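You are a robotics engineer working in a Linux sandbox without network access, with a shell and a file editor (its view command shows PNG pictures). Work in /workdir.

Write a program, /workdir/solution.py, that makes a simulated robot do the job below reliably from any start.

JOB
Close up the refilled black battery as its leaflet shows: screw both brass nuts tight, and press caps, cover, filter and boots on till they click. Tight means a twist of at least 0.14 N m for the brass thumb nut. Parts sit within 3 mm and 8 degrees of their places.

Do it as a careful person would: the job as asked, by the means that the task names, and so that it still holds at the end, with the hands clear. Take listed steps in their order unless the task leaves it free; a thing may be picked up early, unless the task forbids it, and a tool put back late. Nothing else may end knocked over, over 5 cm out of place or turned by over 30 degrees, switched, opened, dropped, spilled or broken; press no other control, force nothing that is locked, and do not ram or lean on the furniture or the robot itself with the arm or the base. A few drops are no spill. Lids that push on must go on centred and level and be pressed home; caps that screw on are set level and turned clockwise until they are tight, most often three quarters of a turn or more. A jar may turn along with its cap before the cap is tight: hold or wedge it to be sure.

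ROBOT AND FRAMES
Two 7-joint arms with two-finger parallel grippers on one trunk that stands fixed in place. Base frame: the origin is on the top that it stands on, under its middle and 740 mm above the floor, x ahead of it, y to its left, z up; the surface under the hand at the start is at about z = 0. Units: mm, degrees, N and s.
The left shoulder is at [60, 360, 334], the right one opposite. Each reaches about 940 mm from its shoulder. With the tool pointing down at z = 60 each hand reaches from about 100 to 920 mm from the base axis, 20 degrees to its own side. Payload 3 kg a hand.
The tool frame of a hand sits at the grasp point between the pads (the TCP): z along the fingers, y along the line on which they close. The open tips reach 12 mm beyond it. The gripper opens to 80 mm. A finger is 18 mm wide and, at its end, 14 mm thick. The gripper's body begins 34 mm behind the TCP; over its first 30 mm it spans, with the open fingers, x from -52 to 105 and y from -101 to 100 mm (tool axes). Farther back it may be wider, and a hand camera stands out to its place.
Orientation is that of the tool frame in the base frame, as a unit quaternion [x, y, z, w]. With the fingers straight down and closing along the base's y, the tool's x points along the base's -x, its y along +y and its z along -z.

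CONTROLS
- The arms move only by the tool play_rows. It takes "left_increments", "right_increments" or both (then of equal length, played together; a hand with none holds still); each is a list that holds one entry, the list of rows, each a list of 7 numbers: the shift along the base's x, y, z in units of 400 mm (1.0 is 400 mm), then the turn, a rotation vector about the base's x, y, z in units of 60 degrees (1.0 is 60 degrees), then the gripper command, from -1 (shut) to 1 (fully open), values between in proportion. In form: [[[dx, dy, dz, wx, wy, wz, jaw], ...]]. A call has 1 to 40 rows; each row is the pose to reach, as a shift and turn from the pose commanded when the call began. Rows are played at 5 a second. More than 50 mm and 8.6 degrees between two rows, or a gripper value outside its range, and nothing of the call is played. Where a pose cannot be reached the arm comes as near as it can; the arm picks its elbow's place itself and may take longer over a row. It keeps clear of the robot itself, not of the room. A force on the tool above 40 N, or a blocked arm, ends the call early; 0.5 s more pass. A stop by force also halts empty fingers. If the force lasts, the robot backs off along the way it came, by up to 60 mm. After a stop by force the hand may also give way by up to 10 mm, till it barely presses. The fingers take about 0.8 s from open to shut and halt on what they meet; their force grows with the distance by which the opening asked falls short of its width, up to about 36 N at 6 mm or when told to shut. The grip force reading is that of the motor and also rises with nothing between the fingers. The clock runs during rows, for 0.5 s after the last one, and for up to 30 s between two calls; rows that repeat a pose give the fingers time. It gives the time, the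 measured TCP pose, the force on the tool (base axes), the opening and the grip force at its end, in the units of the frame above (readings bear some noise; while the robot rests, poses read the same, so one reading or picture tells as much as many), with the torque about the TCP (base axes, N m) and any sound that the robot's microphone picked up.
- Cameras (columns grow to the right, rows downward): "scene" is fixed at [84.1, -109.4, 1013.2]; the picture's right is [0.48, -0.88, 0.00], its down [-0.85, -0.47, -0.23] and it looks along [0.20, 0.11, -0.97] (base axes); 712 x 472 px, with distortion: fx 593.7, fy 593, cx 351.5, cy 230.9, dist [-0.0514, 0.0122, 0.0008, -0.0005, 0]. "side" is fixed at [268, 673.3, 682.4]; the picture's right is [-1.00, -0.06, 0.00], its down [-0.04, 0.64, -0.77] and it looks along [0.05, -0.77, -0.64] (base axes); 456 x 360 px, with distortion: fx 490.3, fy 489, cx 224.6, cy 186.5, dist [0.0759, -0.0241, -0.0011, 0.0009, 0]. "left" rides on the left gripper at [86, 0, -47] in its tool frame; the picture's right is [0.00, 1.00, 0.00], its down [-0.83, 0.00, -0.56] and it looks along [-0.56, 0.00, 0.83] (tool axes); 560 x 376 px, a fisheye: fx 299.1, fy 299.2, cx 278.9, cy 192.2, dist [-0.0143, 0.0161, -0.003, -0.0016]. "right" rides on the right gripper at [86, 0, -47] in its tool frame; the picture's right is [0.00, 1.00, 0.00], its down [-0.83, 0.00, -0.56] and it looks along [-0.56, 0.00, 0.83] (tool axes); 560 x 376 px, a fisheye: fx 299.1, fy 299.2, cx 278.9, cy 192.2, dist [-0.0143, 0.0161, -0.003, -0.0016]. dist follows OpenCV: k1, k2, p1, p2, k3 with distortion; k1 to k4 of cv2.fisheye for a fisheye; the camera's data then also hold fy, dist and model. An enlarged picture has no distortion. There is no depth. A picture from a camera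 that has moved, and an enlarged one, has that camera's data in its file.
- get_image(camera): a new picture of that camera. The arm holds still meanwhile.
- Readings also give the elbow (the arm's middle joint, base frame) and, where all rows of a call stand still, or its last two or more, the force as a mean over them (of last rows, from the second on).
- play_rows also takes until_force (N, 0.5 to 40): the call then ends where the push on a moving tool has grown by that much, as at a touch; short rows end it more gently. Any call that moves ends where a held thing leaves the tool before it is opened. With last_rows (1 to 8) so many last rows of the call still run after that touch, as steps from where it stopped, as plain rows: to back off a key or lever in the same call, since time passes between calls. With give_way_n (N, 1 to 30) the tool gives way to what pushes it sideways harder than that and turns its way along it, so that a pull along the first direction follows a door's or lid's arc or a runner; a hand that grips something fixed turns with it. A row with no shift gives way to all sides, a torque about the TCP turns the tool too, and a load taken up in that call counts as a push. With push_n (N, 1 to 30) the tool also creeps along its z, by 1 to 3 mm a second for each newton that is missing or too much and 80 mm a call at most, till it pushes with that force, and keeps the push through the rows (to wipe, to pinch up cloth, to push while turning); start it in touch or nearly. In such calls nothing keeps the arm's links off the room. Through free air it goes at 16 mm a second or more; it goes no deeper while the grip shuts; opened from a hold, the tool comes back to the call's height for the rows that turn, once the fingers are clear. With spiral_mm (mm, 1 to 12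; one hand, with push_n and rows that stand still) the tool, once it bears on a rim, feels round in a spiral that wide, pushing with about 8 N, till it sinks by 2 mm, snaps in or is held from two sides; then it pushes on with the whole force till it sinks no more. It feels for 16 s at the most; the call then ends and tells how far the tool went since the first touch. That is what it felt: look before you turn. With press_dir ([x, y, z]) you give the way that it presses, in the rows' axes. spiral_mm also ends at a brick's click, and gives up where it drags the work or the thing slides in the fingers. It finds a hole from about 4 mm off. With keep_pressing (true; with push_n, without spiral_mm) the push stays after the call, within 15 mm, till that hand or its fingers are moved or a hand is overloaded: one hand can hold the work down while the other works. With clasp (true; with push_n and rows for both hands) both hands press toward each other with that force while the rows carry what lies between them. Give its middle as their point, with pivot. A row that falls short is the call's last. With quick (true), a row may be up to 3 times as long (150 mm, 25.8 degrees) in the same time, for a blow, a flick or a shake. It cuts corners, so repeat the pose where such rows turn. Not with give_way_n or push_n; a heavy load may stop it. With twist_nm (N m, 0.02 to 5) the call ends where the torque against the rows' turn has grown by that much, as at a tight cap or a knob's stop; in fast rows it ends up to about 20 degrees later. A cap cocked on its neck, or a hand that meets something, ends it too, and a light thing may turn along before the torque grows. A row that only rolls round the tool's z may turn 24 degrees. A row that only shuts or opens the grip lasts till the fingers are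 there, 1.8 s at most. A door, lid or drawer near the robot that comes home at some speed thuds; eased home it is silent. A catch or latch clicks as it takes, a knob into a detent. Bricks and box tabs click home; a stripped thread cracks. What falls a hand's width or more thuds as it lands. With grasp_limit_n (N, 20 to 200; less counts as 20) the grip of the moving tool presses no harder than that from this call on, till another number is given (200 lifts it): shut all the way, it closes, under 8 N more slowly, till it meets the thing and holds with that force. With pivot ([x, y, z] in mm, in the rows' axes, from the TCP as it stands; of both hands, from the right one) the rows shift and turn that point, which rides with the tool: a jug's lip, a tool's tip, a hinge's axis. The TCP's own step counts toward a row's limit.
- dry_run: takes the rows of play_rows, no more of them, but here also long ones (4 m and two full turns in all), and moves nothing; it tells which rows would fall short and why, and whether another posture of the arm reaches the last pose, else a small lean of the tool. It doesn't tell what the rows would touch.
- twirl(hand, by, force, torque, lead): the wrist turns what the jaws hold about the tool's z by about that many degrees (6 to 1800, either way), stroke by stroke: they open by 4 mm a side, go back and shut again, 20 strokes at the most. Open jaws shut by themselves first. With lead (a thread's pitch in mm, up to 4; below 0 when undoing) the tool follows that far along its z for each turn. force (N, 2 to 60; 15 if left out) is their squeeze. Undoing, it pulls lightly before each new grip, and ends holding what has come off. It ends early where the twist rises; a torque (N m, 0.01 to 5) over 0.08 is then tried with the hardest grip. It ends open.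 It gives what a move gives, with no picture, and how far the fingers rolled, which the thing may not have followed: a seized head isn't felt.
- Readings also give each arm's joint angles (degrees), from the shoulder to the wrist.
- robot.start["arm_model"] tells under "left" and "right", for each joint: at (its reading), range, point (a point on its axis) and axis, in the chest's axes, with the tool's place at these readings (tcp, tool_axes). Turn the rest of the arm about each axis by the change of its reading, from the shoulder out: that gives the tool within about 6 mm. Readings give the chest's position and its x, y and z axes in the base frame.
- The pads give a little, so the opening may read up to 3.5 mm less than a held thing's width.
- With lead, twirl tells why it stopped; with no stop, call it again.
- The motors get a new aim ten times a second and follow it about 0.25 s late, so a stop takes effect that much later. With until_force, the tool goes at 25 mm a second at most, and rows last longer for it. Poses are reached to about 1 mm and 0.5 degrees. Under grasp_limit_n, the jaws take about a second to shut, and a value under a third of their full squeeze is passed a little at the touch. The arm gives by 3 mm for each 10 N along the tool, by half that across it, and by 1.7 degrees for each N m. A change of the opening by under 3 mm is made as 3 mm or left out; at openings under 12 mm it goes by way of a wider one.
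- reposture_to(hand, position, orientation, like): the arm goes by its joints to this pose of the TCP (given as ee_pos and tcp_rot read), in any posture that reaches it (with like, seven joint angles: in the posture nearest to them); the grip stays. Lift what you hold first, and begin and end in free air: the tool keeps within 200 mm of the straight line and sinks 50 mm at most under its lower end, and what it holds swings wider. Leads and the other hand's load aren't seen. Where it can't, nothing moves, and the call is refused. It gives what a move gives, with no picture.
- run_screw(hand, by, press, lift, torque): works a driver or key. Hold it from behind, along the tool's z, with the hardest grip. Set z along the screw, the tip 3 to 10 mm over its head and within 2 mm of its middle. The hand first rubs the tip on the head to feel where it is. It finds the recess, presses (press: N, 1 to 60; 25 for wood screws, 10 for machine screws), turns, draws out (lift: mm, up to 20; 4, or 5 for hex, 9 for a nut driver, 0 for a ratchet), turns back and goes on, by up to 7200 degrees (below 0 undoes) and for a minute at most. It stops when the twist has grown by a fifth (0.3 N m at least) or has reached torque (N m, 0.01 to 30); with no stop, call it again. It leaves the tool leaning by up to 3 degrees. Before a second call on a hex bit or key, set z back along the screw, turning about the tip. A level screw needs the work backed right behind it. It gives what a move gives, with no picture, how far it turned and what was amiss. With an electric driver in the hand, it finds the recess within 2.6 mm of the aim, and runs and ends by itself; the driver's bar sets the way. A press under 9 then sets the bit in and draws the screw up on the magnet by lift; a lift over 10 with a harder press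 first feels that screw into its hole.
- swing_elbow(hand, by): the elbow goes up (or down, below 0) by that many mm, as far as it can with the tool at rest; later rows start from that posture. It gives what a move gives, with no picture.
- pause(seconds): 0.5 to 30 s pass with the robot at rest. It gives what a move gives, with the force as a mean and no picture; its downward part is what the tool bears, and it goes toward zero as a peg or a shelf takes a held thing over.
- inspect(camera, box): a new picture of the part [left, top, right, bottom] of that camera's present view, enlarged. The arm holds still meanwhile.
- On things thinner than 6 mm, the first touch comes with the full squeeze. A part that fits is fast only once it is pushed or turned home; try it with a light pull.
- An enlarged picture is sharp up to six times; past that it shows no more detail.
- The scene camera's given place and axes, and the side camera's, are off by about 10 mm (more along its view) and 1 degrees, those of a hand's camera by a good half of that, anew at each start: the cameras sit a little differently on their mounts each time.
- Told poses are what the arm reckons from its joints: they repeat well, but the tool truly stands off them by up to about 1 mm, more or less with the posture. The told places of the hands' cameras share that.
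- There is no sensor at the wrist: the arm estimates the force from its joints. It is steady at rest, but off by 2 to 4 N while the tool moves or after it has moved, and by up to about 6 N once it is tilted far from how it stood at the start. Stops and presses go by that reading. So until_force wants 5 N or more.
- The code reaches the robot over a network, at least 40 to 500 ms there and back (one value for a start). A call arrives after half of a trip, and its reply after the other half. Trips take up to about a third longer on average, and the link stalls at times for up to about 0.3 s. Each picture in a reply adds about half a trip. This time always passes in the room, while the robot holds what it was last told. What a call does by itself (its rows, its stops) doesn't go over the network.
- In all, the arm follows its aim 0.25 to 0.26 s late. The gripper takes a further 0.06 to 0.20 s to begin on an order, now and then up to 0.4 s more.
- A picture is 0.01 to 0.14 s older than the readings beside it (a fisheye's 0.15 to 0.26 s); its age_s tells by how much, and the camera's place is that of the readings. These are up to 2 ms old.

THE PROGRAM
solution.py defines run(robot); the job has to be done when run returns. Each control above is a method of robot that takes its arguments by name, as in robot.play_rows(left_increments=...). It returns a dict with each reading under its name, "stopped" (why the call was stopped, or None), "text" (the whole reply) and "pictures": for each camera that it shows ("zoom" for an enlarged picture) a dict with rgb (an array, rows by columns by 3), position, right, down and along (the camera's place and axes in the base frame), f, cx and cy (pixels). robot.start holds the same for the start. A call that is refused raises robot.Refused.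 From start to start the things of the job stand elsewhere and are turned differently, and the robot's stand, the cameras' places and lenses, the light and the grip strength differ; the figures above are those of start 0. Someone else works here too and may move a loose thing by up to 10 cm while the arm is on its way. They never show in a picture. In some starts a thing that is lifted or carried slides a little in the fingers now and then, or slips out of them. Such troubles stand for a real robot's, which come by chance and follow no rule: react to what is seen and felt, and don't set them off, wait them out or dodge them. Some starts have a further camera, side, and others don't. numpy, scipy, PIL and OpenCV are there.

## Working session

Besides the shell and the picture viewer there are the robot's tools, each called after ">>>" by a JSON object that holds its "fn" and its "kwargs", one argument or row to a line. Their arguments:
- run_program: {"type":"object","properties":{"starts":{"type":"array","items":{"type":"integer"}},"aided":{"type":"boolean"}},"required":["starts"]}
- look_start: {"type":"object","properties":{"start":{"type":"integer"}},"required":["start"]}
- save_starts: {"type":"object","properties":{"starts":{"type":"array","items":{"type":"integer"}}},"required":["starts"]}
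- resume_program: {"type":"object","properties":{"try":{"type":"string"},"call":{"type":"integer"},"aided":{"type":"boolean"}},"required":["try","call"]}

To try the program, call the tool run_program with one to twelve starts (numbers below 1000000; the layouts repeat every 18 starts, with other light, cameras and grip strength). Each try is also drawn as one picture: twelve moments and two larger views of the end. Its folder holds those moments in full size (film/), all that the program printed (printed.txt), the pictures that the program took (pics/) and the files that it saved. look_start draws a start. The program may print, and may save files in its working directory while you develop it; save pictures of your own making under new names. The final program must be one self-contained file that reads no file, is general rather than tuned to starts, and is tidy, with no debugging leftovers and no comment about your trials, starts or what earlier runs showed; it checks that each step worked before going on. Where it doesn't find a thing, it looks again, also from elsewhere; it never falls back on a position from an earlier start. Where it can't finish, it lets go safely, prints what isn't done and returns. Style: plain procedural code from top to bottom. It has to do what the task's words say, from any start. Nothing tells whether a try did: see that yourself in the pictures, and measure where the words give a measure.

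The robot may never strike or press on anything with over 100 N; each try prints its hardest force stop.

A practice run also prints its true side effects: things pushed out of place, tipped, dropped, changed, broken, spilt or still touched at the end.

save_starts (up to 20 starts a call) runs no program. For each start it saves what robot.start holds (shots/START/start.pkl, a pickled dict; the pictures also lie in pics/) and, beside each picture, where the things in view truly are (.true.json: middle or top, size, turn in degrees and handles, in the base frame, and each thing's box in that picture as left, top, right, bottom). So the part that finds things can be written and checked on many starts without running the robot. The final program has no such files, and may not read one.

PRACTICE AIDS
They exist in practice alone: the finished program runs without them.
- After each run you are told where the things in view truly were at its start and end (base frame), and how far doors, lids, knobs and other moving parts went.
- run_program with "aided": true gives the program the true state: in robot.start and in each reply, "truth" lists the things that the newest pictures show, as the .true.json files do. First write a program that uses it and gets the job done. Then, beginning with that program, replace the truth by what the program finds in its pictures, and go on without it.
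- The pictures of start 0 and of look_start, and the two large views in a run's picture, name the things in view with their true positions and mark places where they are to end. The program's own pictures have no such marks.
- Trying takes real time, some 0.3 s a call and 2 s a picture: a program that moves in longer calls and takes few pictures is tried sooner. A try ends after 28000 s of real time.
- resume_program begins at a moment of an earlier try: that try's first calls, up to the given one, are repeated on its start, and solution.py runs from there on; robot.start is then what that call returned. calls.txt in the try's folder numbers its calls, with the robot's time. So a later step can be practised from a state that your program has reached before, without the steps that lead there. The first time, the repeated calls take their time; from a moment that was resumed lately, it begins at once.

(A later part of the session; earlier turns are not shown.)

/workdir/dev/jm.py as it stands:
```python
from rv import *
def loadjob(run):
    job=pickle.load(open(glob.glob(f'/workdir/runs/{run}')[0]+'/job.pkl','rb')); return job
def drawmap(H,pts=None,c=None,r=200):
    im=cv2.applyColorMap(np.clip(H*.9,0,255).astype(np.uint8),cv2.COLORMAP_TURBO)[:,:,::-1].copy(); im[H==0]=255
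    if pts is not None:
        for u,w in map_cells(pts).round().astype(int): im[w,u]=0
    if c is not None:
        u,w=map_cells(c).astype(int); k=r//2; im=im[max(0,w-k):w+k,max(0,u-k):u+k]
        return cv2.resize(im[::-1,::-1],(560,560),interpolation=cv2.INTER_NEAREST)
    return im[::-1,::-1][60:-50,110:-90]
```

```bash
cd /workdir && cat src/60_pick.py
```

```text
# ---------------------------------------------------------------- picking up and putting down

# How far above a part's foot the finger tips take it.
TIP_LEVEL = {"cap": 2.8, "filter": 10.0, "spacer": 2.0, "nut": 2.5, "black boot": 14.0, "red boot": 14.0, "cover": 6.0}
SOFT_GRIP = {"cap": 12.3, "black boot": 22.0, "red boot": 22.0}  # openings that leave rubber parts round
TILTS = (0, 10, -10, 20, -18, -26, 30, 40, 48, 54)
# Where room is short the hand may stand aside (by a share of what the jaws can span) or back (mm) from a part.
CENTRED = ((0, 0),)
OFF_CENTRE = (*CENTRED, (-0.5, 0), (0.5, 0), (-1, 0), (1, 0), (0, 5), (0, 10))
SHIFT = 45.0  # how far the battery may be pushed
TIPPING = (-26, 50)  # a fallen part is taken at the first tilt and let go at the second


def open_width(kind):
    return 2 * (COVER[1] if kind == "cover" else ROUND[kind][0]) + 9


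def below_tcp(tilt):
    """How far the finger tips' lowest corner is below the TCP."""
    return TIP * np.cos(np.radians(tilt)) + 8 * abs(np.sin(np.radians(tilt)))


def lowest_level(tilt):
    """The level of the TCP at which the hand's body nearly touches the bench."""
    return 3.0 - np.min(BODY @ attitude([0, 0, 0, 0, tilt])[2])


def grip_stance(hand, thing, at, heading, tilt):
    """The stance in which the pads close on a thing at this place. A lying part is taken toward its top."""
    kind, lean = thing["kind"], thing.get("lean", 0)
    z = (TIP_LEVEL[kind] if lean == 0 else min(TIP_LEVEL[kind] / 2, 4) + 0.7) + below_tcp(tilt)
    ahead = np.interp(abs(tilt), (0, 25, 48, 54), (0, 1.0, 3.0, 4.5)) * np.sign(tilt)
    if lean == 90 and tips_up(thing, heading, tilt):
        ahead = ROUND[kind][1] / 2 - TIP_LEVEL[kind] - 9.0
    x, y, _ = [at[0], at[1], 0] + turn("z", heading) @ (ahead, 0, 0)
    return np.array([x, y, max(z, lowest_level(tilt)), wrist_heading(hand, at, heading), tilt])


def upright_tilt(thing, heading, tilt):
    """The tilt of the hand at which a thing gripped like this would be upright."""
    lean = thing.get("lean", 0)
    return tilt + (-lean if lean == 90 and abs(wrap(heading - thing["heading"])) > 90 else lean)


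def by_its_ends(thing, heading):
    return thing.get("lean") == 90 and abs(wrap(heading - thing["heading"], 180)) > 45


def tips_up(thing, heading, tilt):
    """Whether a fallen part, gripped like this, comes a quarter turn nearer to upright as the hand tilts over."""
    return tilt == TIPPING[0] and upright_tilt(thing, heading, tilt) > TIPPING[1] and not by_its_ends(thing, heading)


def grip_options(thing, maps, hands, tilts, offsets=CENTRED):
    """Ways to take a thing: cost, hand, the stances above it and at it, and the thing.

    A hand that stands aside opens wider, and one finger draws the thing to the middle as it closes.
    """
    if thing["kind"] == "cover":
        along = turn("z", thing["heading"])[:2, 0]
        holds = [(thing["at"] + shift * along, thing["heading"] + half, abs(shift) / 8)
                 for shift in range(-36, 37, 9) for half in (0, 180)]
    elif thing.get("lean") == 90:
        skews = range(-20, 21, 10) if offsets == CENTRED else range(-45, 45, 5)
        holds = [(thing["at"], thing["heading"] + quarter + skew, abs(skew) / 3)
                 for quarter in (0, 90, 180, 270) for skew in skews]
    else:
        holds = [(thing["at"], heading, 0) for heading in range(0, 360, 6)]
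    options, opening = [], open_width(thing["kind"])
    for share, back in offsets:
        aside = share * (80 - opening) / 2
        fingers = np.vstack([finger_points(width) for width in {opening, opening + 2 * abs(aside)}])
        for hand, tilt, (at, heading, cost) in itertools.product(hands, tilts, holds):
            stance = grip_stance(hand, thing, at + turn("z", heading)[:2, :2] @ (back, aside), heading, tilt)
            cost += strain(hand, stance) + abs(tilt) / 8 + abs(aside) / 8
            if cost < 30:
                cost += crowding(maps, hand, stance, fingers) + 1.5 * back - 15 * tips_up(thing, heading, tilt)
                options.append((cost, hand, [raised(stance, 70), stance], thing))
    return [option for option in options if np.isfinite(option[0])]


def forget(job, thing):
    job["things"] = [other for other in job["things"] if other is not thing]


def sight(job, hand, thing, disturbed=False):
    """A thing's place, measured afresh from close by. One that has been disturbed may rest otherwise than it seemed."""
    kind, middle = thing["kind"], [*thing["at"], thing_block(thing)[2] / 2]
    if kind == "cover":
        seen = fit_cover(look_at(job, hand, middle, 110), thing["at"], thing["heading"])
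    else:
        poses = all_poses(kind, thing["at"], thing["heading"]) if disturbed else [thing]
        seen = best_pose(look_at(job, hand, middle, 42), poses, resting(thing)[1])
    if seen["score"] < 0.4:
        forget(job, thing)
        job["lost near"] = thing["at"]
        raise Setback(f"the {kind} is no longer where it was seen")
    if kind != "cover" and resting(seen)[1] @ resting(thing)[1] < 0.8:
        thing.update(seen)
        raise Setback(f"the {kind} rests otherwise than it seemed from afar")
    return seen


def lower(job, hand, stance):
    """Go down to a stance, ready to stop at a touch; the last bit takes out what the arm is off by."""
    for aim, step in ((raised(stance, 9), 5.0), (stance, 3.0)):
        if follow(job, hand, [aim], step, until_force=9) and stance_of(job, hand)[2] > stance[2] + 2.5:
            job["lost near"] = stance[:2]
            raise Setback("the hand met something on its way down")


def measure_hold(job):
    """See that the part is upright in the fingers, and how far it has slid in them."""
    held = job["held"]
    hand, kind = held["hand"], held["kind"]
    length, _, height = thing_block(held)
    position, rotation = tool_pose(job, hand)
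    upright = attitude([0, 0, 0, 0, held["tilt"]]).T
    view = from_tool(look_at(job, hand, position + rotation @ held["foot"] + height / 2 * UP, length + 17))
    if kind == "cover":
        edges = cover_edges(view, held["foot"], upright)
    else:
        edges = part_edges(view, kind, held["foot"], upright[:, 2])
        if kind in SOFT_GRIP:
            edges[:, [1, 4]] *= min(1, (job["now"][hand + "_grip_width"] + 0.3) / (2 * length))
    shift, score = max((fit_along(view, edges, upright.T[1:], (1.0, span)) for span in (1.0, 3.5, 7.0)),
                       key=lambda fit: fit[1] - 0.03 * np.linalg.norm(fit[0]))
    if score < 0.4:
        raise Setback(f"the {kind} sits askew in the fingers")
    held["foot"] = held["foot"] + shift * [1, 0, 1]


def close_jaw(job, hand, opening):
    """Grip a thing, and once more a little tighter if it is soft and the grip is weak. Gives the width."""
    width = set_jaw(job, hand, opening)
    if opening and job["now"][hand + "_grip_force"] < 2.3:
        set_jaw(job, hand, opening + 6)
        width = set_jaw(job, hand, opening - 0.9)
    return width


def pick_up(job, option):
    """From the stance above a thing: look, go down, grip it and lift it."""
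    _, hand, (above, stance, *_), thing = option
    kind, before, heading = thing["kind"], thing["at"], thing.get("heading", 0)
    set_jaw(job, hand, 80 if kind == "cover" else open_width(kind))
    if kind != "cover" and stance_of(job, hand)[2] > above[2] + 15:
        lower(job, hand, above)
    heights = padded(height_map(job, [thing]), 5)
    if in_sight(heights, stance_of(job, hand), [*before, 4]):
        thing.update(sight(job, hand, thing, "lean" in thing))
    turned = thing.get("heading", 0) - heading
    stance = np.r_[thing["at"] + turn("z", turned)[:2, :2] @ (stance[:2] - before), stance[2:] + [0, turned, 0]]
    opening = min(80, open_width(kind) + 2 * abs((stance[:2] - thing["at"]) @ attitude(stance)[:2, 1]))
    if abs(opening - job["jaw"][hand]) > 3:
        set_jaw(job, hand, opening)
    lower(job, hand, stance)
    visible = kind != "cover" and stance[4] >= 0 and in_sight(heights, stance, [*thing["at"], 4])
    if visible and apart(sight(job, hand, thing)["at"], thing["at"]) > 4:
        job["lost near"] = thing["at"]
        raise Setback(f"the {kind} has moved")
    position, rotation = tool_pose(job, hand)
    width = close_jaw(job, hand, 0 if by_its_ends(thing, stance[3]) else SOFT_GRIP.get(kind, 0))
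    forget(job, thing)
    if width > open_width(kind) - 5 or not grips_something(job, hand):
        set_jaw(job, hand, open_width(kind))
        job["lost near"] = thing["at"]
        raise Setback(f"the fingers did not close on the {kind}")
    foot = [*thing["at"], 0] if kind == "cover" else resting(thing)[0]
    job["held"] = {"hand": hand, "kind": kind, "foot": (foot - position) @ rotation * [1, 0, 1],
                   "tilt": upright_tilt(thing, *stance[3:]), "across": by_its_ends(thing, stance[3]),
                   "release": TIPPING[1] if tips_up(thing, *stance[3:]) else stance[4]}
    follow(job, hand, [raised(stance, 12), raised(stance, 40)], 15.0)


def holding_stance(held, foot, heading):
    """The stance for letting go of the held part with its foot at a point."""
    stance = np.array([0, 0, 0, heading, held["release"]], float)
    stance[:3] = foot - attitude(stance) @ held["foot"]
    return stance


def let_go(job, opening=None):
    held, job["held"] = job["held"], None
    set_jaw(job, held["hand"], opening or open_width(held["kind"]), grasp_limit_n=200)


def free_spots(job, hand, heights, keep_clear):
    """Spots on the bench with room around them, near the hand and within easy reach, each with its cost."""
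    spots = lattice(range(160, 461, 15), job["middle"][1] + np.arange(-270, 271, 15))
    free, roomy = (sample(ndimage.distance_transform_edt(heights <= low) * CELL, map_cells(spots)) for low in (0, 35))
    here = stance_of(job, hand)
    costs = [apart(spot, here) / 100 + max(0, 55 - gap) / 4 + max(0, 120 - room) / 12
             + min(strain(other, np.array([*spot, 20, bearing(other, spot), 0])) for other in job["takers"])
             + sum(max(0, 50 - apart(spot, used)) / 10 for used in job["used spots"])
             + strain(hand, np.array([*spot, 20, bearing(hand, spot), 0])) / 2
             + (max(0, 160 - apart(spot, keep_clear)) / 5 if keep_clear is not None else 0)
             if gap > 28 else np.inf for spot, gap, room in zip(spots, free, roomy)]
    return [(spots[index], costs[index]) for index in np.argsort(costs)[:80:2]]


def put_down(job, keep_clear=None):
    """Leave the held part on a free spot, from which it can be taken straight from above or tipped up further."""
    held = job["held"]
    hand, kind, lean = held["hand"], held["kind"], held["tilt"] - held["release"]
    length, width, height = thing_block(held)
    level = length * abs(np.sin(np.radians(lean))) + max(0, -height * np.cos(np.radians(lean)))
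    heights = height_map(job)
    maps, fingers, here = padded_maps(heights), finger_points(open_width(kind)), stance_of(job, hand)
    options = []
    for (spot, cost), heading in itertools.product(free_spots(job, hand, heights, keep_clear), range(0, 360, 15)):
        stance = holding_stance(held, [*spot, level], wrist_heading(hand, spot, heading))
        stance[2] = max(stance[2], below_tcp(stance[4]) + 1.5, lowest_level(stance[4]))
        thing = {"kind": kind, "at": spot, "lean": abs(90 * round(lean / 90)), "score": 0.0,
                 "heading": heading + 180 * (lean < -45) + 90 * held["across"], "round": job["round"]}
        cost += strain(hand, stance) + 2 * crowding(maps, hand, stance, fingers) + abs(stance[3] - here[3]) / 90
        if np.isfinite(cost) and not maps[5][footprint(spot, heading, length, width)].any():
            if thing["lean"] == 90:
                cost += min((option[0] for option in grip_options(thing, maps, HANDS, TIPPING[:1])), default=30)
            cost += np.mean(route(hand, here, raised(stance, 35), maps[18], fingers, 0), 0)[2] / 20
            options.append((cost, hand, [raised(stance, 35), stance], thing))
    chosen = go_first_reachable(job, options, 40)
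    if not chosen:
        raise Setback(f"there is no free spot for the {kind}")
    _, _, (above, stance), thing = chosen
    job["used spots"].append(thing["at"])
    follow(job, hand, [raised(stance, 8)], 5.0, until_force=8)
    follow(job, hand, [stance], 0.8, until_force=6)
    if stance_of(job, hand)[2] > stance[2] + 15:
        raise Setback("the hand met something on its way down")
    let_go(job)
    stand(job, hand, 8)
    job["things"].append(thing)
    rise(job, hand, above[2] + 45)
    look_again(job, thing["at"])


def fitters(job):
    """The hands that can work on the battery with ease, or else the better one."""
    def worst(hand):
        corners = on_battery(job["battery"], lattice((-60, 60), (-19, 30), [105]))
        return max(strain(hand, np.array([*corner, bearing(hand, corner), 0])) for corner in corners)

    return [hand for hand in HANDS if worst(hand) < 3] or [min(HANDS, key=worst)]


def slide_cover(job, cover):
    """Slide the cover, with the finger tips on its top, to where the hand has room to grip it."""
    heights = height_map(job, [cover])
    maps, fingers = padded_maps(heights), finger_points(40)
    outline = box_points((-COVER[0], COVER[0]), (-COVER[1], COVER[1]), (0.5, 1))
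    moves = lattice(range(-160, 161, 20), range(-200, 201, 20), (0, -25, 25, -50, 50))
    options = []
    for move in sorted(moves, key=np.linalg.norm)[1:]:
        path = [*cover["at"], cover["heading"]] + move * np.linspace(0, 1, 12)[:, None]
        if any(overlap(maps[5], outline @ turn("z", heading).T + [x, y, 0]) > 0 for x, y, heading in path[:0:-1]):
            continue
        grips = grip_options({"kind": "cover", "at": path[-1, :2], "heading": path[-1, 2]}, maps, fitters(job), [0])
        for hand, quarter in itertools.product(HANDS, (-90, 90)) if grips else ():
            across = wrist_heading(hand, cover["at"], cover["heading"] + quarter) - cover["heading"]
            stances = [np.array([x, y, COVER[2] + TIP, heading + across, 0]) for x, y, heading in path]
            cost = max(crowding(maps, hand, stance, fingers) + strain(hand, stance) for stance in stances)
            cost += np.linalg.norm(move) / 40 + 2 * min(grip[0] for grip in grips)
            if np.isfinite(cost):
                options.append((cost, hand, [raised(stances[0], 70), stances[0], stances[-1]]))
        if len(options) > 60:
            break
    chosen = go_first_reachable(job, options)
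    if not chosen:
        return False
    _, hand, (above, start, end) = chosen
    set_jaw(job, hand, 40)
    lower(job, hand, raised(start, 4))
    follow(job, hand, [raised(start, -4)], 0.5, until_force=5)
    levels = stance_of(job, hand)[2] - np.linspace(0.5, 3, 6)
    follow(job, hand, [at_level(start, level) for level in levels] + [at_level(end, levels[-1])], 8.0)
    rise(job, hand, above[2])
    look_again(job, end)
    return True


def ways_to_take(job, things, hands=tuple(HANDS), tilts=TILTS, limit=np.inf, offsets=CENTRED):
    options = [grip_options(thing, padded_maps(height_map(job, [thing])), hands, tilts, offsets) for thing in things]
    return [option for option in itertools.chain(*options) if option[0] < limit]


def move_part(job, options, keep_clear=None):
    """Take a part in one of the given ways and leave it on a better spot. Gives False if none is in reach."""
    for hand, opening in {hand: open_width(thing["kind"]) for _, hand, _, thing in options}.items():
        set_jaw(job, hand, opening)  # what is in reach depends on it
    chosen = go_first_reachable(job, options, 130)
    if chosen:
        pick_up(job, chosen)
        put_down(job, keep_clear)
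    return bool(chosen)


def move_neighbour(job, thing):
    """Move a part away from the thing, if other parts are what keeps the hand from it."""
    def distance(other):
        return apart(other["at"], thing["at"])

    def free_without(others):
        return grip_options(thing, padded_maps(height_map(job, [thing, *others])), HANDS, TILTS, OFF_CENTRE)

    near = [other for other in job["things"] if other is not thing and other["kind"] and distance(other) < 230]
    blockers = ([other for other in near if free_without([other])] or near) if free_without(near) else []
    return any(move_part(job, ways_to_take(job, [other], offsets=OFF_CENTRE), thing["at"])
               for other in sorted(blockers, key=distance))


def push_battery(job, moved):
    """Push the battery to a pose beside its own, with the finger tips low on a wall so that it does not tip."""
    pose, fingers, maps = job["battery"], finger_points(44), padded_maps(height_map(job))
    way = unit((moved - pose)[:3])
    wall = on_battery(pose, -way @ turn("z", pose[3]) * CASE)
    options = []
    for hand, tilt, level in itertools.product(HANDS, (30, 40, 20), (30, 40, 50)):
        heading = wrist_heading(hand, wall, np.degrees(np.arctan2(-way[1], -way[0])))
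        touch = holding_stance({"foot": (9, 0, TIP), "release": tilt}, wall + level * UP, heading)
        start, end = touch - [*(8 * way), 0, 0], touch + [*(moved - pose), 0]
        cost = strain(hand, start) + crowding(maps, hand, start, fingers) + crowding(maps, hand, touch, fingers[:0])
        options.append((cost + level / 4, hand, [raised(start, 70), start, end]))
    chosen = go_first_reachable(job, options)
    if chosen:
        _, hand, (above, start, end) = chosen
        set_jaw(job, hand, 44)
        lower(job, hand, start)
        job.update({"shifted": True, "battery": moved, "lost near": moved[:2]})
        follow(job, hand, [end, end - [*(12 * way), 0, 0]], 2.0)
        rise(job, hand, above[2])
        look_again(job, moved)
    return bool(chosen)


def shift_battery(job, thing):
    """Once, the battery may go a little aside to let a hand get at a part. Parts in its way are moved first."""
    pose, fixtures, plans = job["battery"], height_map({**job, "battery": None}, job["things"]), []
    parts = [other for other in job["things"] if other["kind"] and apart(other["at"], pose) < 220]
    for quarter in () if job["shifted"] else (0, 90, 180, 270):
        moved = pose + [*(SHIFT * turn("z", pose[3] + quarter)[:, 0]), 0]
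        ground = footprint(moved, pose[3], CASE[0] + 6, CASE[1] + 6)
        after = {**job, "battery": moved}
        if not fixtures[footprint(moved, pose[3], *HALO)].any() and ways_to_take(after, [thing], offsets=OFF_CENTRE):
            under = [footprint(part["at"], part.get("heading", 0), *thing_block(part)[:2])[ground].any()
                     for part in parts]
            cost = sum(5 if hit else min((option[0] for option in ways_to_take(after, [part])), default=40)
                       for part, hit in zip(parts, under))
            plans.append((cost, moved, list(itertools.compress(parts, under))))
    return any(move_part(job, ways_to_take(job, in_the_way), moved) if in_the_way else push_battery(job, moved)
               for _, moved, in_the_way in sorted(plans, key=lambda plan: plan[0]))


def fetch(job, kind, hands, tilt):
    """End up holding a part upright in one of the hands at this tilt. One fallen or hemmed in is moved first."""
    job["takers"] = hands
    for _ in range(9):
        things = search(job, lambda: loose(job, kind))
        if not things:
            raise Setback(f"no {kind} is to be seen")
        upright = [thing for thing in things if not thing.get("lean")]
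        chosen = go_first_reachable(job, ways_to_take(job, upright, hands, [tilt], 14))
        if chosen:
            return pick_up(job, chosen)
        if not (move_part(job, ways_to_take(job, things, limit=11)) or study(job, things[0])
                or (kind == "cover" and slide_cover(job, things[0]))
                or move_part(job, ways_to_take(job, things, offsets=OFF_CENTRE))
                or move_neighbour(job, things[0]) or shift_battery(job, things[0])):
            forget(job, things[0])
            break
    job["unfit"] += [(hand, tilt) for hand in hands]
    raise Setback(f"no hand can get at the {kind}")
```

```bash
cd /workdir && cat src/70_fit.py && cat src/40_move.py
```

```text
# ---------------------------------------------------------------- fitting a part

# A part is going on once it is this deep past the level at which it enters, and on once it is this near to home.
ENTERED = {"cap": 2.0, "cover": -1.0, "filter": 0.9, "spacer": 2.0, "nut": 2.0, "black boot": 2.0, "red boot": 2.0}
SHORT_OF_HOME = {"cap": 4.5, "cover": 4.0, "filter": 6.5, "spacer": 6.0, "nut": 9.5, "black boot": 4.5, "red boot": 4.5}
NUDGES = ((0, 0), (0, 0), (1.3, 0), (-1.3, 0), (0, 1.1), (0, -1.1), (2.6, 0), (-2.6, 0))
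PRESSES = ((30, 30), (24, 34), (34, 34))  # the force aimed at and that to stop at: a brief, a lasting and a hard one
NUT_TURNS = 6.6  # the thread takes six
NUT_TWIST = 0.28  # N m, with room for what the arm's reckoning is off by


def seat_point(job, step, level):
    return on_battery(job["battery"], (*step[1], level))


def foot_level(job):
    """The height of the held part's foot in the battery's frame."""
    position, rotation = tool_pose(job, job["held"]["hand"])
    return (position + rotation @ job["held"]["foot"])[2] - job["battery"][2]


def seat_options(job, step, held):
    """Ways to hold a part on its place that leave the fingers room: cost, hand, the stances above and at it."""
    kind, _, home, mouth = step
    hand, maps = held["hand"], padded_maps(height_map(job))
    seat = seat_point(job, step, home + 1.5)
    fingers = np.zeros((0, 3)) if kind in ("cap", "cover") else finger_points(open_width(kind))
    options = []
    for turned in (0, 180) if kind == "cover" else range(0, 360, 10):
        stance = holding_stance(held, seat, wrist_heading(hand, seat, job["battery"][3] + turned))
        cost = strain(hand, stance) + apart(stance[:3] + attitude(stance) @ CAMERA, job["battery"]) / 80
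        if kind == "cap":
            cost += abs(wrap(turned, 180)) / 5 if abs(wrap(turned, 180)) <= 20 else np.inf
        cost += 0.2 * crowding(maps, hand, raised(stance, 2), fingers)
        options.append((cost, hand, [raised(stance, max(mouth + 35, 140) - home), stance]))
    return options


def seat_grips(job, step):
    """The hands that can best bring a part to its place, and their tilt: none, unless an arm's foot is in the way."""
    costs = {}
    for hand, tilt in itertools.product(HANDS, (0, -20, 36)):
        stance = grip_stance(hand, {"kind": step[0]}, (0, 0), 0, tilt)
        options = seat_options(job, step, {"hand": hand, "foot": -stance[:3] @ attitude(stance), "release": tilt})
        costs[hand, tilt] = (min(50, *(option[0] for option in options)) + abs(tilt) / 4
                             + 3 * (hand not in fitters(job)) + 20 * job["unfit"].count((hand, tilt)))
    best = min(costs, key=costs.get)
    return [hand for hand in HANDS if costs[hand, best[1]] < costs[best] + 3], best[1]


def go_over_seat(job, step, held):
    heading = stance_of(job, held["hand"])[3]
    if not go_first_reachable(job, [(cost + abs(stances[0][3] - heading) / 180, hand, stances)
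                                    for cost, hand, stances in seat_options(job, step, held)]):
        job["unfit"].append((held["hand"], held["release"]))
        raise Setback(f"the {step[0]}'s place is out of this hand's reach")


def sight_battery(job, hand, step):
    """Measure the battery's pose from close by. Gives False if it had to be sought from afar."""
    here, middle = stance_of(job, hand), on_battery(job["battery"], (step[1][0] / 2, step[1][1] / 2, 90))
    for aside in (-45, 45) if step[0] == "cover" else (0, -45, 45):  # what the hand holds may hide the lid
        if aside:
            go_any_way(job, hand, [here + [*(turn("z", job["battery"][3]) @ (0, aside, 15)), 0, 0]])
        if note_battery(job, look_at(job, hand, middle, 100)):
            return True
    last, job["battery"] = job["battery"], None
    job["lost near"] = last[:2]
    rise(job, hand, UNSEEN)
    if not search(job, lambda: job["battery"] is not None):
        job["battery"] = last
        raise Setback("the battery is not to be seen")
    return False


def bring_in(job, step, nudge):
    """Lower the held part onto its place, with the aim nudged along the tool's x and y. Gives True if it went on."""
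    held, (kind, _, home, mouth) = job["held"], step
    hand = held["hand"]
    go_over_seat(job, step, held)
    before = job["battery"]
    if not sight_battery(job, hand, step) or apart(before, job["battery"]) > 10:
        return False
    heading = stance_of(job, hand)[3]
    if kind == "cover":
        heading += wrap(job["battery"][3] - heading, 180)

    def aim(level):
        stance = holding_stance(held, seat_point(job, step, level) + turn("z", heading) @ (*nudge, 0), heading)
        return [at_level(stance, max(stance[2], job["battery"][2] + RIBS + 1.3 + below_tcp(stance[4])))]

    clear = 100 if kind == "cover" else mouth + 3
    follow(job, hand, aim(foot_level(job)))
    follow(job, hand, aim(clear + 14), 5.0, until_force=9)
    measure_hold(job)
    follow(job, hand, aim(clear + 9) + aim(clear), 3.0, until_force=9)
    follow(job, hand, aim(max(mouth - 5, home)), 1.2, until_force=13)
    if foot_level(job) < mouth - ENTERED[kind]:
        follow(job, hand, aim(home), 2.0, until_force=12 if kind == "filter" else 7)
        if foot_level(job) < home + SHORT_OF_HOME[kind]:
            return True
    follow(job, hand, aim(clear + 14), 6.0)
    return False


def press(job, hand, depth, force, limit):
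    """From a touch, push down slowly with about this force, on a part that has this far to go."""
    here = stance_of(job, hand)
    follow(job, hand, [np.r_[job["aim"][hand][:2], here[2] - depth - force / 3, here[3:]]], 0.7,
           until_force=limit - np.clip(job["now"][hand + "_ft_force"][2], 1, 20))


def press_on_top(job, hand, step, along, forces):
    """Press on a part that sits on its place, with the tips of the shut fingers."""
    kind, (x, y), home, _ = step
    top = on_battery(job["battery"], (x + along, y, home + thing_block({"kind": kind})[2]))
    tilt = job["set on"]["release"]
    stance = holding_stance({"foot": (-9.3 * np.sign(tilt), 0, TIP), "release": tilt}, top, stance_of(job, hand)[3])
    rise(job, hand, stance[2] + 25)
    set_jaw(job, hand, 0)
    follow(job, hand, [raised(stance, 25), raised(stance, SHORT_OF_HOME[kind] + 1)], 4.0, until_force=9)
    follow(job, hand, [stance], 0.5, until_force=6)
    press(job, hand, stance_of(job, hand)[2] - stance[2], *forces)
    rise(job, hand, stance[2] + 25)


def free_turn(job, hand, stance, way):
    """How far the hand can turn one way about its upright axis."""
    maps, fingers = padded_maps(fixed_heights(job) * ~job["explained"]), finger_points(open_width("nut"))

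    def possible(angle):
        joint = job["now"][hand + "_joint angles"][6] + HANDS[hand] * angle
        return -195 < joint < 105 and crowding(maps, hand, stance + [0, 0, 0, angle, 0], fingers) < 5

    turns = list(itertools.takewhile(possible, way * np.arange(10, 241, 10)))
    while turns and not in_reach(job, hand, [stance + [0, 0, 0, angle, 0] for angle in turns]):
        turns = turns[:-2]
    return turns[-1] if turns else 0


def roll(job, hand, angle, sink, step, **options):
    """Turn the hand about its upright axis, and lower it meanwhile. Gives True if the twist asked for stopped it."""
    count = int(np.ceil(abs(angle) / step)) + 1
    rows = [[0, 0, -sink * share / 400, 0, 0, angle * share / 60, job["jaw"][hand] / 40 - 1]
            for share in np.minimum(np.arange(1, count + 2) / count, 1).tolist()]
    stopped = play(job, hand, rows, **options)["stopped"]
    if stopped and "limit" in stopped:
        raise Setback(stopped)
    return bool(stopped and options)


def stroke(job, hand, start, angle, squeeze, **options):
    """Grip the nut, turn it clockwise and let go."""
    roll(job, hand, start[3] - stance_of(job, hand)[3], job["aim"][hand][2] - start[2], 22)
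    if np.linalg.norm(stance_of(job, hand) - start) > 1.2:
        follow(job, hand, [start])
    gripped = set_jaw(job, hand, 0, grasp_limit_n=squeeze) > 15
    stopped = gripped and roll(job, hand, -angle, angle / 240, angle / 14, **options)
    set_jaw(job, hand, open_width("nut"), grasp_limit_n=200)
    if not gripped:
        raise Setback("the fingers did not close on the nut")
    return stopped


def screw_tight(job, hand, step, turns):
    """Run the nut down with a light grip, then turn on with the hardest till the fingers slip, and try the twist."""
    centre = np.r_[seat_point(job, step, step[2] + 3.0 + TIP), stance_of(job, hand)[3], 0]
    follow(job, hand, [at_level(centre, stance_of(job, hand)[2]), centre], 2.0, until_force=9)
    back, forth = free_turn(job, hand, centre, 1), free_turn(job, hand, centre, -1)
    angle = min(back - forth, 240)
    if angle < 40:
        raise Setback("the hand has no room to turn the nut")
    start = centre + [0, 0, 0, np.clip(angle / 2, angle + forth, back), 0]
    for _ in range(int(np.ceil(turns * 360 / angle))):
        stroke(job, hand, start, angle, 20)
    start = centre + [0, 0, 0, np.clip(20, 40 + forth, back), 0]
    for _ in range(3):
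        stroke(job, hand, start, 30, 200)
    if not any(stroke(job, hand, start, 40, 200, twist_nm=NUT_TWIST) for _ in range(5)):
        raise Setback("the nut is not tight")


def seen_above_home(job, hand, step):
    """See that the part is on its place, if need be from other sides. Gives its height above home."""
    kind, _, home, _ = step
    length, _, height = thing_block({"kind": kind})
    rise(job, hand, home + height + 45)
    for swing in (0, 20, -40):
        if swing:
            follow(job, hand, way_to(job, hand, stance_of(job, hand) + [0, 0, 12, swing, 0]))
            note_battery(job, look_at(job, hand, on_battery(job["battery"], (0, 0, 90)), 110))
        foot = seat_point(job, step, home)
        view = look_at(job, hand, foot + height / 2 * UP, length + 25)
        edges = (cover_edges(view, foot, turn("z", job["battery"][3])) if kind == "cover"
                 else part_edges(view, kind, foot))
        shift, score = fit_along(view, edges, np.array([tool_pose(job, hand)[1][:, 1], UP]), (2.0, 9.0))
        if score > 0.45 and shift[2] > -3:
            return shift[2]
    job["set on"], job["lost near"] = None, foot[:2]
    raise Setback(f"the {kind} is not on its place")


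def set_on(job, step, clicks):
    """Fetch the step's part and leave it on its place. The cover and the boots are pressed as they are held."""
    kind = step[0]
    fetch(job, kind, *seat_grips(job, step))
    if not any(bring_in(job, step, nudge) for nudge in NUDGES):
        raise Setback(f"the {kind} does not go onto its place")
    job["set on"] = held = job["held"]
    if kind in ("cover", "black boot", "red boot"):
        set_jaw(job, held["hand"], 0, grasp_limit_n=20 if kind == "cover" else 200)  # a light grip softens the snap
        for force in (16, 23, 30):
            if job["clicks"] < clicks:
                press(job, held["hand"], 1.5, force, force)
    let_go(job, 47.5 if kind == "cover" else None)


def fit_part(job, step, clicks):
    """Set the part on, unless it is there already, and make it fast: so many clicks must have been heard by then."""
    kind, turns = step[0], NUT_TURNS
    if job["set on"]:
        hand = job["set on"]["hand"]
        go_over_seat(job, step, job["set on"])
        if not sight_battery(job, hand, step):
            go_over_seat(job, step, job["set on"])
        set_jaw(job, hand, open_width(kind))
        turns = seen_above_home(job, hand, step) + 1
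    else:
        set_on(job, step, clicks)
        hand = job["set on"]["hand"]
    if kind == "nut":
        screw_tight(job, hand, step, turns)
    for forces, along in itertools.product(PRESSES, (0, -45, 45) if kind == "cover" else (0, -1.2, 1.2)):
        if job["clicks"] < clicks:
            press_on_top(job, hand, step, along, forces)
    if job["clicks"] < clicks:
        raise Setback(f"the {kind} has not clicked")
    if kind in BORE and seen_above_home(job, hand, step) > (2.5 if kind == "nut" else SHORT_OF_HOME[kind]):
        raise Setback(f"the {kind} is not down")
    rise(job, hand, 150)


# ---------------------------------------------------------------- moving

# Places of the left TCP, each with the arm's joint angles; the right arm mirrors them.
LIMBER = ((440, 400, 400), (-6, -32, 0, 140, 0, 72, 9))
PARKED = ((506, 480, 706), (-95, 0, 80, 60, 0, 120, 0))  # the narrow side of the shoulder is toward the other arm
FREE_AIR = ((-100, 60, 320), (540, 760, 1300))  # two corners of the space in which the left hand may swing


def command(job, control, **arguments):
    reply = getattr(job["robot"], control)(**arguments)
    job["now"].update(reply)
    for line in reply["text"].splitlines():
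        if line.startswith("heard:"):
            job["clicks"] += line.count("snap") + line.count("click") - line.count("pop")
    if "hand" in arguments:
        job["aim"][arguments["hand"]] = tool_pose(job, arguments["hand"])[0]
    return reply


def tool_pose(job, hand):
    return np.array(job["now"][hand + "_ee_pos"], float), Rotation.from_quat(job["now"][hand + "_tcp_rot"]).as_matrix()


def stance_of(job, hand):
    position, rotation = tool_pose(job, hand)
    heading = np.degrees(np.arctan2(-rotation[0, 1], rotation[1, 1]))
    by_joint = bearing(hand, position) + HANDS[hand] * job["now"][hand + "_joint angles"][6]
    tilt = np.degrees(np.arctan2(rotation[2, 0], -rotation[2, 2]))
    return np.array([*position, by_joint + wrap(heading - by_joint), tilt])


def raised(stance, by):
    return stance + [0, 0, by, 0, 0]


def at_level(stance, z):
    return raised(stance, z - stance[2])


def rows_for(job, hand, stances):
    position, rotation = job["aim"][hand], tool_pose(job, hand)[1]
    rows, before = [], np.zeros(3)
    for stance in stances:
        vector = Rotation.from_matrix(attitude(stance) @ rotation.T).as_rotvec(degrees=True)
        same_turns = [vector + laps * 360 * unit(vector) for laps in (0, -1, 1)]
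        before = min(same_turns, key=lambda other: np.linalg.norm(other - before))
        rows.append([*((stance[:3] - position) / 400).tolist(), *(before / 60).tolist(), job["jaw"][hand] / 40 - 1])
    return rows


def play(job, hand, rows, **options):
    """Play rows, and keep track of the commanded position, from which the next rows count."""
    reply = command(job, "play_rows", **{hand + "_increments": [rows]}, **options)
    aim = job["aim"][hand] + 400 * np.array(rows[-1][:3])
    off = tool_pose(job, hand)[0] - aim
    job["aim"][hand] = aim + np.where(np.abs(off) < 1.2, 0.2 * any(rows[-1][:3]) * off, off)
    return reply


def stand(job, hand, rows, **options):
    return play(job, hand, [[0.0] * 6 + [job["jaw"][hand] / 40 - 1]] * rows, **options)


def set_jaw(job, hand, opening, **options):
    job["jaw"][hand] = float(opening)
    stand(job, hand, 2, **options)
    return job["now"][hand + "_grip_width"]


def grips_something(job, hand):
    """Whether the fingers bear on a thing. On rubber their force comes and goes, so a low reading is taken twice."""
    def bearing_on():
        return job["now"][hand + "_grip_width"] > 3 and job["now"][hand + "_grip_force"] > 0.4

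    if not bearing_on():
        stand(job, hand, 3)
    return bearing_on()


def check_hold(job, hand):
    if job["held"] and job["held"]["hand"] == hand and not grips_something(job, hand):
        kind, job["held"] = job["held"]["kind"], None
        job["lost near"] = tool_pose(job, hand)[0][:2]
        raise Setback(f"the {kind} slipped out of the fingers")


def spaced(job, hand, stances, step):
    """The way from the hand's stance through the given ones, in steps that a row can take."""
    fine = [np.r_[job["aim"][hand], stance_of(job, hand)[3:]]]
    for stance in stances:
        change = stance - fine[-1]
        count = int(np.ceil(max(np.linalg.norm(change[:3]) / step, np.linalg.norm(change[3:]) / 7.6, 1e-6)))
        fine += list(np.linspace(fine[-1], stance, count + 1)[1:])
    return fine[1:]


def follow(job, hand, stances, step=42.0, **options):
    """Move through the stances. Gives True if a touch that was asked for ended the move."""
    fine = spaced(job, hand, stances + 2 * stances[-1:], step)
    while fine:
        here = stance_of(job, hand)
        if np.linalg.norm((fine[0] - here)[:3]) > 49 or np.linalg.norm(wrap((fine[0] - here)[3:])) > 8.4:
            raise Setback("the arm fell short on its way")
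        some = list(itertools.takewhile(lambda stance: np.linalg.norm((stance - fine[0])[3:]) < 160, fine[:40]))
        fine = fine[len(some) - 1:] if len(some) < len(fine) else []
        stopped = play(job, hand, rows_for(job, hand, some), **options)["stopped"]
        check_hold(job, hand)
        if stopped and "left the tool" in stopped:  # said of soft parts that are still held
            passed = 1 + np.argmin(np.linalg.norm(some - stance_of(job, hand), axis=1))
            fine = spaced(job, hand, some[passed:] + fine, 1.1 * step)
        elif stopped and "until_force" in options:
            return True
        elif stopped:
            raise Setback(stopped)
    if np.linalg.norm(stance_of(job, hand)[:3] - stances[-1][:3]) > 12:
        raise Setback("the arm fell short of its aim")
    return False


def travel(job, hand, way):
    """Follow a way through free air in stages, and lift the elbow whenever it comes near the mast."""
    def gap():
        return apart(job["now"][hand + "_elbow"], MAST)

    fine = spaced(job, hand, way, 30.0 if job["held"] else 40.0)
    while fine:
        count = max(4, int((gap() - 100) / 13))
        follow(job, hand, fine[:count])
        fine = fine[count:]
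        if gap() < 185:
            command(job, "swing_elbow", hand=hand, by=150)


def in_reach(job, hand, stances):
    fine = spaced(job, hand, stances, 42.0)
    rows = rows_for(job, hand, fine[::-1 - len(fine) // 40][::-1])
    try:
        return "every row is in reach" in command(job, "dry_run", **{hand + "_increments": [rows]})["text"]
    except job["robot"].Refused:
        return False


def route(hand, start, end, heights, load, lowest):
    """Stances that lead round the shoulder, with the hand and its load above the heights: also the last, if need be."""
    share = np.linspace(0, 1, 49)[:, None]
    path = start + (end - start) * share
    ends = np.array([(np.radians(bearing(hand, stance)), apart(stance, shoulder(hand))) for stance in (start, end)])
    angle, radius = (ends[0] + (ends[1] - ends[0]) * share).T
    if min(apart(stance, shoulder(hand)) for stance in path) < min(340, radius.min() - 5):
        path[:, :2] = shoulder(hand)[:2] + radius[:, None] * np.stack([np.cos(angle), np.sin(angle)], 1)
    levels = [stance[2] + overlap(heights, hand_points(hand, stance, load)) for stance in path]
    least = np.maximum(path[:, 2], lowest) if lowest else min(start[2], end[2])
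    path[:, 2] = np.maximum(ndimage.maximum_filter1d(levels, 9) + 8, least)
    return list(path[::4]) + [raised(end, max(0, overlap(heights, hand_points(hand, end, load))))]


def load_points(kind):
    """The fingers with a part of this kind in them, or else from shut to open."""
    if not kind:
        return np.vstack([finger_points(opening) for opening in (0, 40, 80)])
    length, width, depth = (115, 23, 20) if kind == "cover" else (15, 14, 30)
    return np.vstack([finger_points(2 * width), box_points((-length, length), (-width, width), (0, depth), 12)])


def way_to(job, hand, stance, lowest=148):
    """An empty hand travels high, and a part is carried no higher than need be."""
    heights, here, kind = height_map(job), stance_of(job, hand), job["held"] and job["held"]["kind"]
    return route(hand, here, stance, padded(heights * (heights <= UNSEEN), 14 if kind else 20), load_points(kind),
                 0 if kind or apart(here, stance) < 20 else lowest)


def rise(job, hand, level):
    """Go straight up to a level, or as near to it as is in reach."""
    here = stance_of(job, hand)
    for z in np.arange(level, here[2], -20):
        if in_reach(job, hand, [at_level(here, z)]):
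            follow(job, hand, [at_level(here, z)])
            break


def go_any_way(job, hand, stances, lowest=148):
    """Go to the first of these stances that is in reach. Gives False if none is."""
    for stance in stances:
        way = way_to(job, hand, np.array(stance, float), lowest)
        if in_reach(job, hand, way):
            follow(job, hand, way)
            return True
    return False


def edge_away(job, hand):
    """Feel the way a little toward more room, at the same level. Gives False if there is no such way."""
    here, maps = stance_of(job, hand), padded_maps(height_map(job))
    load = load_points(job["held"]["kind"]) if job["held"] else finger_points(job["jaw"][hand])

    def clash(stance):
        return max(0, overlap(maps[2], hand_points(hand, stance, load)))

    def cost(stance):
        return strain(hand, stance) + apart(stance, (400, 0)) / 10 + min(12, crowding(maps, hand, stance, load))

    steps = [here + step for step in lattice((-20, 0, 20), (-20, 0, 20), [0], (-10, 0, 10), [0]) if step[:2].any()]
    for stance in sorted(steps, key=cost):
        if max(clash(stance), clash((here + stance) / 2)) < clash(here) + 0.1 and in_reach(job, hand, [stance]):
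            return not follow(job, hand, [stance], 5.0, until_force=9)
    return False


def lead_out(job, hand):
    """Lead the hand out into free air on its own side, by way of small steps where the arm is hemmed in."""
    side = HANDS[hand]
    for _ in range(10):
        here = stance_of(job, hand)
        headings = (15 * side, here[3] + 5 * side - bearing(hand, here), here[3])
        if go_any_way(job, hand, [[*np.multiply(LIMBER[0], (1, side, 1)), heading, 0] for heading in headings]):
            return
        steps = [[*(here[:2] + length * unit(np.array([400, y * side]) - here[:2])), min(here[2] + lift, 400),
                  here[3], share * here[4]]
                 for lift, length, share, y in itertools.product((90, 0), (90, 0), (0.4, 1), (150, -150))
                 if lift or length]
        if not (go_any_way(job, hand, steps, 0) or edge_away(job, hand)):
            break
    if stance_of(job, hand)[2] < UNSEEN:
        raise Setback("the arm finds no way out")


def pose_by_joints(job, hand, joints):
    model = job["robot"].start["arm_model"][hand]
    position, rotation = np.array(model["tcp"], float), np.array(model["tool_axes"], float).T
    for angle, at, point, axis in reversed(list(zip(joints, model["at"], model["point"], model["axis"]))):
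        swing = turn_by((angle - at) * unit(np.array(axis, float)))
        position, rotation = point + swing @ (position - point), swing @ rotation
    return position + job["now"]["chest position"], rotation


def reposture(job, hand, position, rotation, joints):
    """Go to a pose by the joints. Gives False if the robot refuses."""
    try:
        stopped = command(job, "reposture_to", hand=hand, position=position.tolist(), like=list(map(float, joints)),
                          orientation=Rotation.from_matrix(rotation).as_quat().tolist())["stopped"]
    except job["robot"].Refused:
        return False
    check_hold(job, hand)
    if stopped and "left the tool" not in stopped:
        raise Setback(stopped)
    return True


def unwind(job, hand):
    """Bring the joints near to the limber posture in small steps, on a way that keeps the hand in free air."""
    start = np.array(job["now"][hand + "_joint angles"], float)
    low, high = np.array(job["robot"].start["arm_model"][hand]["range"]).T
    shares = np.linspace(0, 1, 2 + int(np.abs(LIMBER[1] - start).max() / 25))[1:-1, None]

    def postures(detour):
        return np.clip(start + (LIMBER[1] - start) * shares + detour * np.sin(np.pi * shares), low + 4, high - 4)

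    def outside(joints):
        position, rotation = pose_by_joints(job, hand, joints)
        points = (np.vstack([BODY[::9], TIP * UP]) @ rotation.T + position) * [1, HANDS[hand], 1]
        return np.abs(points - np.clip(points, *FREE_AIR)).max()

    detours = lattice(*4 * [(-8, -4, 0, 4, 8)], [0], (-6, 0, 6), [0]) * len(shares)
    best = min(detours, key=lambda detour: sum(map(outside, postures(detour))) + np.linalg.norm(detour) / 10)
    for joints in postures(best):
        reposture(job, hand, *pose_by_joints(job, hand, joints), joints)


def take_posture(job, hand, position, joints):
    """Bring the arm into a known posture. It swings as it does so, and therefore starts from its own side."""
    if hand in job["out"]:
        lead_out(job, hand)
        unwind(job, hand)
    job["out"].add(hand)
    stance = np.array([position[0], HANDS[hand] * position[1], position[2], 15 * HANDS[hand], 0], float)
    if not reposture(job, hand, stance[:3], attitude(stance), joints):
        follow(job, hand, way_to(job, hand, stance))


def park(job, hand):
    take_posture(job, hand, *PARKED)
    job["out"].discard(hand)


def limber(job, hand):
    take_posture(job, hand, *LIMBER)


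def take_turn(job, hand):
    """Only one arm works over the bench at a time."""
    for other in job["out"] - {hand}:
        park(job, other)
    if hand not in job["out"]:
        limber(job, hand)


def go_first_reachable(job, options, tries=24):
    """Of options (cost, hand, stances, ...), take the cheapest that is in reach, and go to or over its first stance."""
    options = sorted((option for option in options if np.isfinite(option[0])), key=lambda option: option[0])[:400]
    failed, remedies = [], {hand: [edge_away, limber] if job["held"] else [limber] for hand in job["out"]}

    def doubt(option):
        likeness = [np.linalg.norm((option[2][-1] - other[2][-1]) / [60, 60, 60, 30, 15])
                    for other in failed + job["doubted"] if other[1] == option[1]]
        return option[0] + 3 * (option[1] not in job["out"]) + 5 * np.sum(np.exp(-np.square(likeness)))

    while options and len(failed) < tries:
        option = options.pop(int(np.argmin([doubt(option) for option in options])))
        _, hand, stances, *_ = option
        take_turn(job, hand)
        way = way_to(job, hand, stances[0])
        if in_reach(job, hand, way + stances):
            job["chosen"] = [option]
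            travel(job, hand, way)
            return option
        failed.append(option)
        if remedies.get(hand) and (len(failed) > 5 or not options):
            remedies[hand].pop(0)(job, hand)
            options, failed = options + failed, []
    return None
```

```bash
cd /workdir && cat runs/049_start139/printed.txt | head -30; cat dev/t3.py; cat dev/hooks.py | head -120
```

```text
filter: no hand can get at the filter
filter: no hand can get at the filter
filter: no hand can get at the filter
filter: no hand can get at the filter
filter: no hand can get at the filter
filter: no hand can get at the filter
filter: no hand can get at the filter
filter: no hand can get at the filter
filter: no hand can get at the filter
filter: no hand can get at the filter
filter: no hand can get at the filter
filter: no hand can get at the filter
filter: no hand can get at the filter
filter: no hand can get at the filter
Not done: filter, spacer, spacer, nut, nut, black boot, red boot
from jm import *
ims=[]
for a in sys.argv[1:]:
    run,kind=a.split(':'); job=loadjob(run); T=loose(job,kind)
    print(run,[(t['kind'],t['at'].round().tolist(),t.get('lean'),round(t.get('heading',0))) for t in T],fitters(job))
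    t=T[0]; o=sorted(ways_to_take(job,[t]),key=lambda o:o[0]); print(len(o),[(round(c,1),h[0],s[1][3:].round().tolist()) for c,h,s,_ in o[:8]])
    H=height_map(job,[t]); c=map_cells(t['at']).astype(int); r=130
    H=np.pad(H,r)[c[1]:c[1]+2*r,c[0]:c[0]+2*r]
    im=cv2.applyColorMap(np.clip(H*1.2,0,255).astype(np.uint8),cv2.COLORMAP_TURBO)[...,::-1].copy(); cv2.circle(im,(r,r),4,(255,255,255),1)
    ims.append(np.ascontiguousarray(im[::-1,::-1]))
mont('/workdir/pics/m.png',ims,len(ims),1.0)

# ---- development hooks
import pickle as _pk, sys as _sys, time as _time
np.set_printoptions(suppress=True,precision=2,linewidth=200,legacy='1.25')
_F=[None]; _V=[]; _N=[0]
def _log(*a):
    if _F[0] is None: _F[0]=open('trace.txt','w')
    print(*a,file=_F[0],flush=True)
def _who(n=3):
    f=_sys._getframe(2); out=[]
    while f and len(out)<n:
        if f.f_code.co_name not in('command','play','stand','look','look_at','w','_call','follow','<lambda>','<listcomp>','go_first_reachable','set_jaw','rise','fit_part','do_step','run','<module>','<genexpr>','_run_code','_run_module_as_main'): out.append(f.f_code.co_name)
        f=f.f_back
    return '<'.join(out[:2])
class _R:
    def __init__(s,r): s._r=r; s.start=r.start; s.Refused=r.Refused
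    def __getattr__(s,n):
        def _call(**k):
            try: r=getattr(s._r,n)(**k)
            except s.Refused as e: _log('REFUSED',n,_who(),e); raise
            _N[0]+=1
            h=k.get('hand') or ('left' if 'left_increments' in k else 'right')
            ex=' | '.join(l[:200] for l in r['text'].split('\n') if not l.startswith(('left_','right_','chest','t:','left joints','right joints','stops so')))
            ex=ex.replace('the force on the tool changed by as much as was asked','TOUCH').replace("; the commanded pose now lies on the row's line, as far along as the tool got",'')
            if n=='dry_run':
                if 'every row' not in ex: _log(_N[0],'  dry',h[0],ex[28:])
            elif h+'_ee_pos' not in r:
                if 'heard' in ex: _log(_N[0],n,ex)
            else:
                o={a:b for a,b in k.items() if a in('push_n','spiral_mm','twist_nm','by')}
                _log(_N[0],r['t'],_who(),'' if n=='play_rows' else n,h[0],r[h+'_ee_pos'],'F',r[h+'_ft_force'],'Tz',r[h+'_ft_torque'][2],'w',r[h+'_grip_width'],r[h+'_grip_force'],o or '',ex)
            if 'truth' in r and n in('inspect','get_image'): s.truth=r['truth']
            return r
        return _call
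def _wrap(name,after):
    f=globals()[name]
    def w(*a,**k):
        r=f(*a,**k)
        try: after(r,*a)
        except Exception as e: _log('hook',name,e)
        return r
    globals()[name]=w
def _keep(r,job,hand,*a):
    _V.append({**{k:v for k,v in r.items() if k!='rgb'},'png':cv2.imencode('.jpg',r['rgb'],[cv2.IMWRITE_JPEG_QUALITY,93])[1],'n':_N[0],'tool':tool_pose(job,hand),'who':_who(),'hand':hand,'held':job['held'] and dict(job['held']),'battery':job['battery'],'fitted':list(job['fitted']),'truth':job['robot'].__dict__.get('truth'),'width':job['now'][hand+'_grip_width'],'things':[dict(t) for t in job['things']]})
_wrap('look',_keep)
_wrap('fit_mount',lambda r,*a:_log('  mount',r[0].round(2),round(r[1],2)))
_wrap('fit_battery',lambda r,*a:_log('  battery',r[0].round(2),round(r[1],2),len(a[2])))
_wrap('sight',lambda r,j,h,t,*a:_log('  sight',t['kind'],r['at'].round(1),round(r['score'],2)))
_wrap('go_first_reachable',lambda r,j,*a:_log('  chose',r and (round(r[0],1),r[1],r[2][-1].round(0).tolist(),[round(x) for x in j['now'][r[1]+'_joint angles']])))
_wrap('survey',lambda r,j:_log('  things',[(t['kind'],*t['at'].round().tolist()) for t in j['things']]))
_wrap('do_step',lambda r,j,s:_log('== STEP',s[0],r,j['clicks']))
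_wrap('fit_along',lambda r,*a:_who().split('<')[0] in('measure_hold','seen_above_home') and _log('  ',_who(),r[0].round(1),round(r[1],2)))
_run=run; _J=[]
_wrap('new_job',lambda r,*a:_J.append(r))
_print=print
def print(*a,**k):
    _print(*a,**k)
    if 'file' not in k: _log('!!',*a)
def run(robot):
    try: _run(_R(robot))
    except Exception as e:
        import traceback; _log(traceback.format_exc()); print('CRASH',repr(e)[:150])
    finally:
        _pk.dump(_V,open('views.pkl','wb'))
        if _J: _pk.dump({k:v for k,v in _J[0].items() if k not in('robot','ground')},open('job.pkl','wb'))
        _log('cpu',_time.process_time())
```

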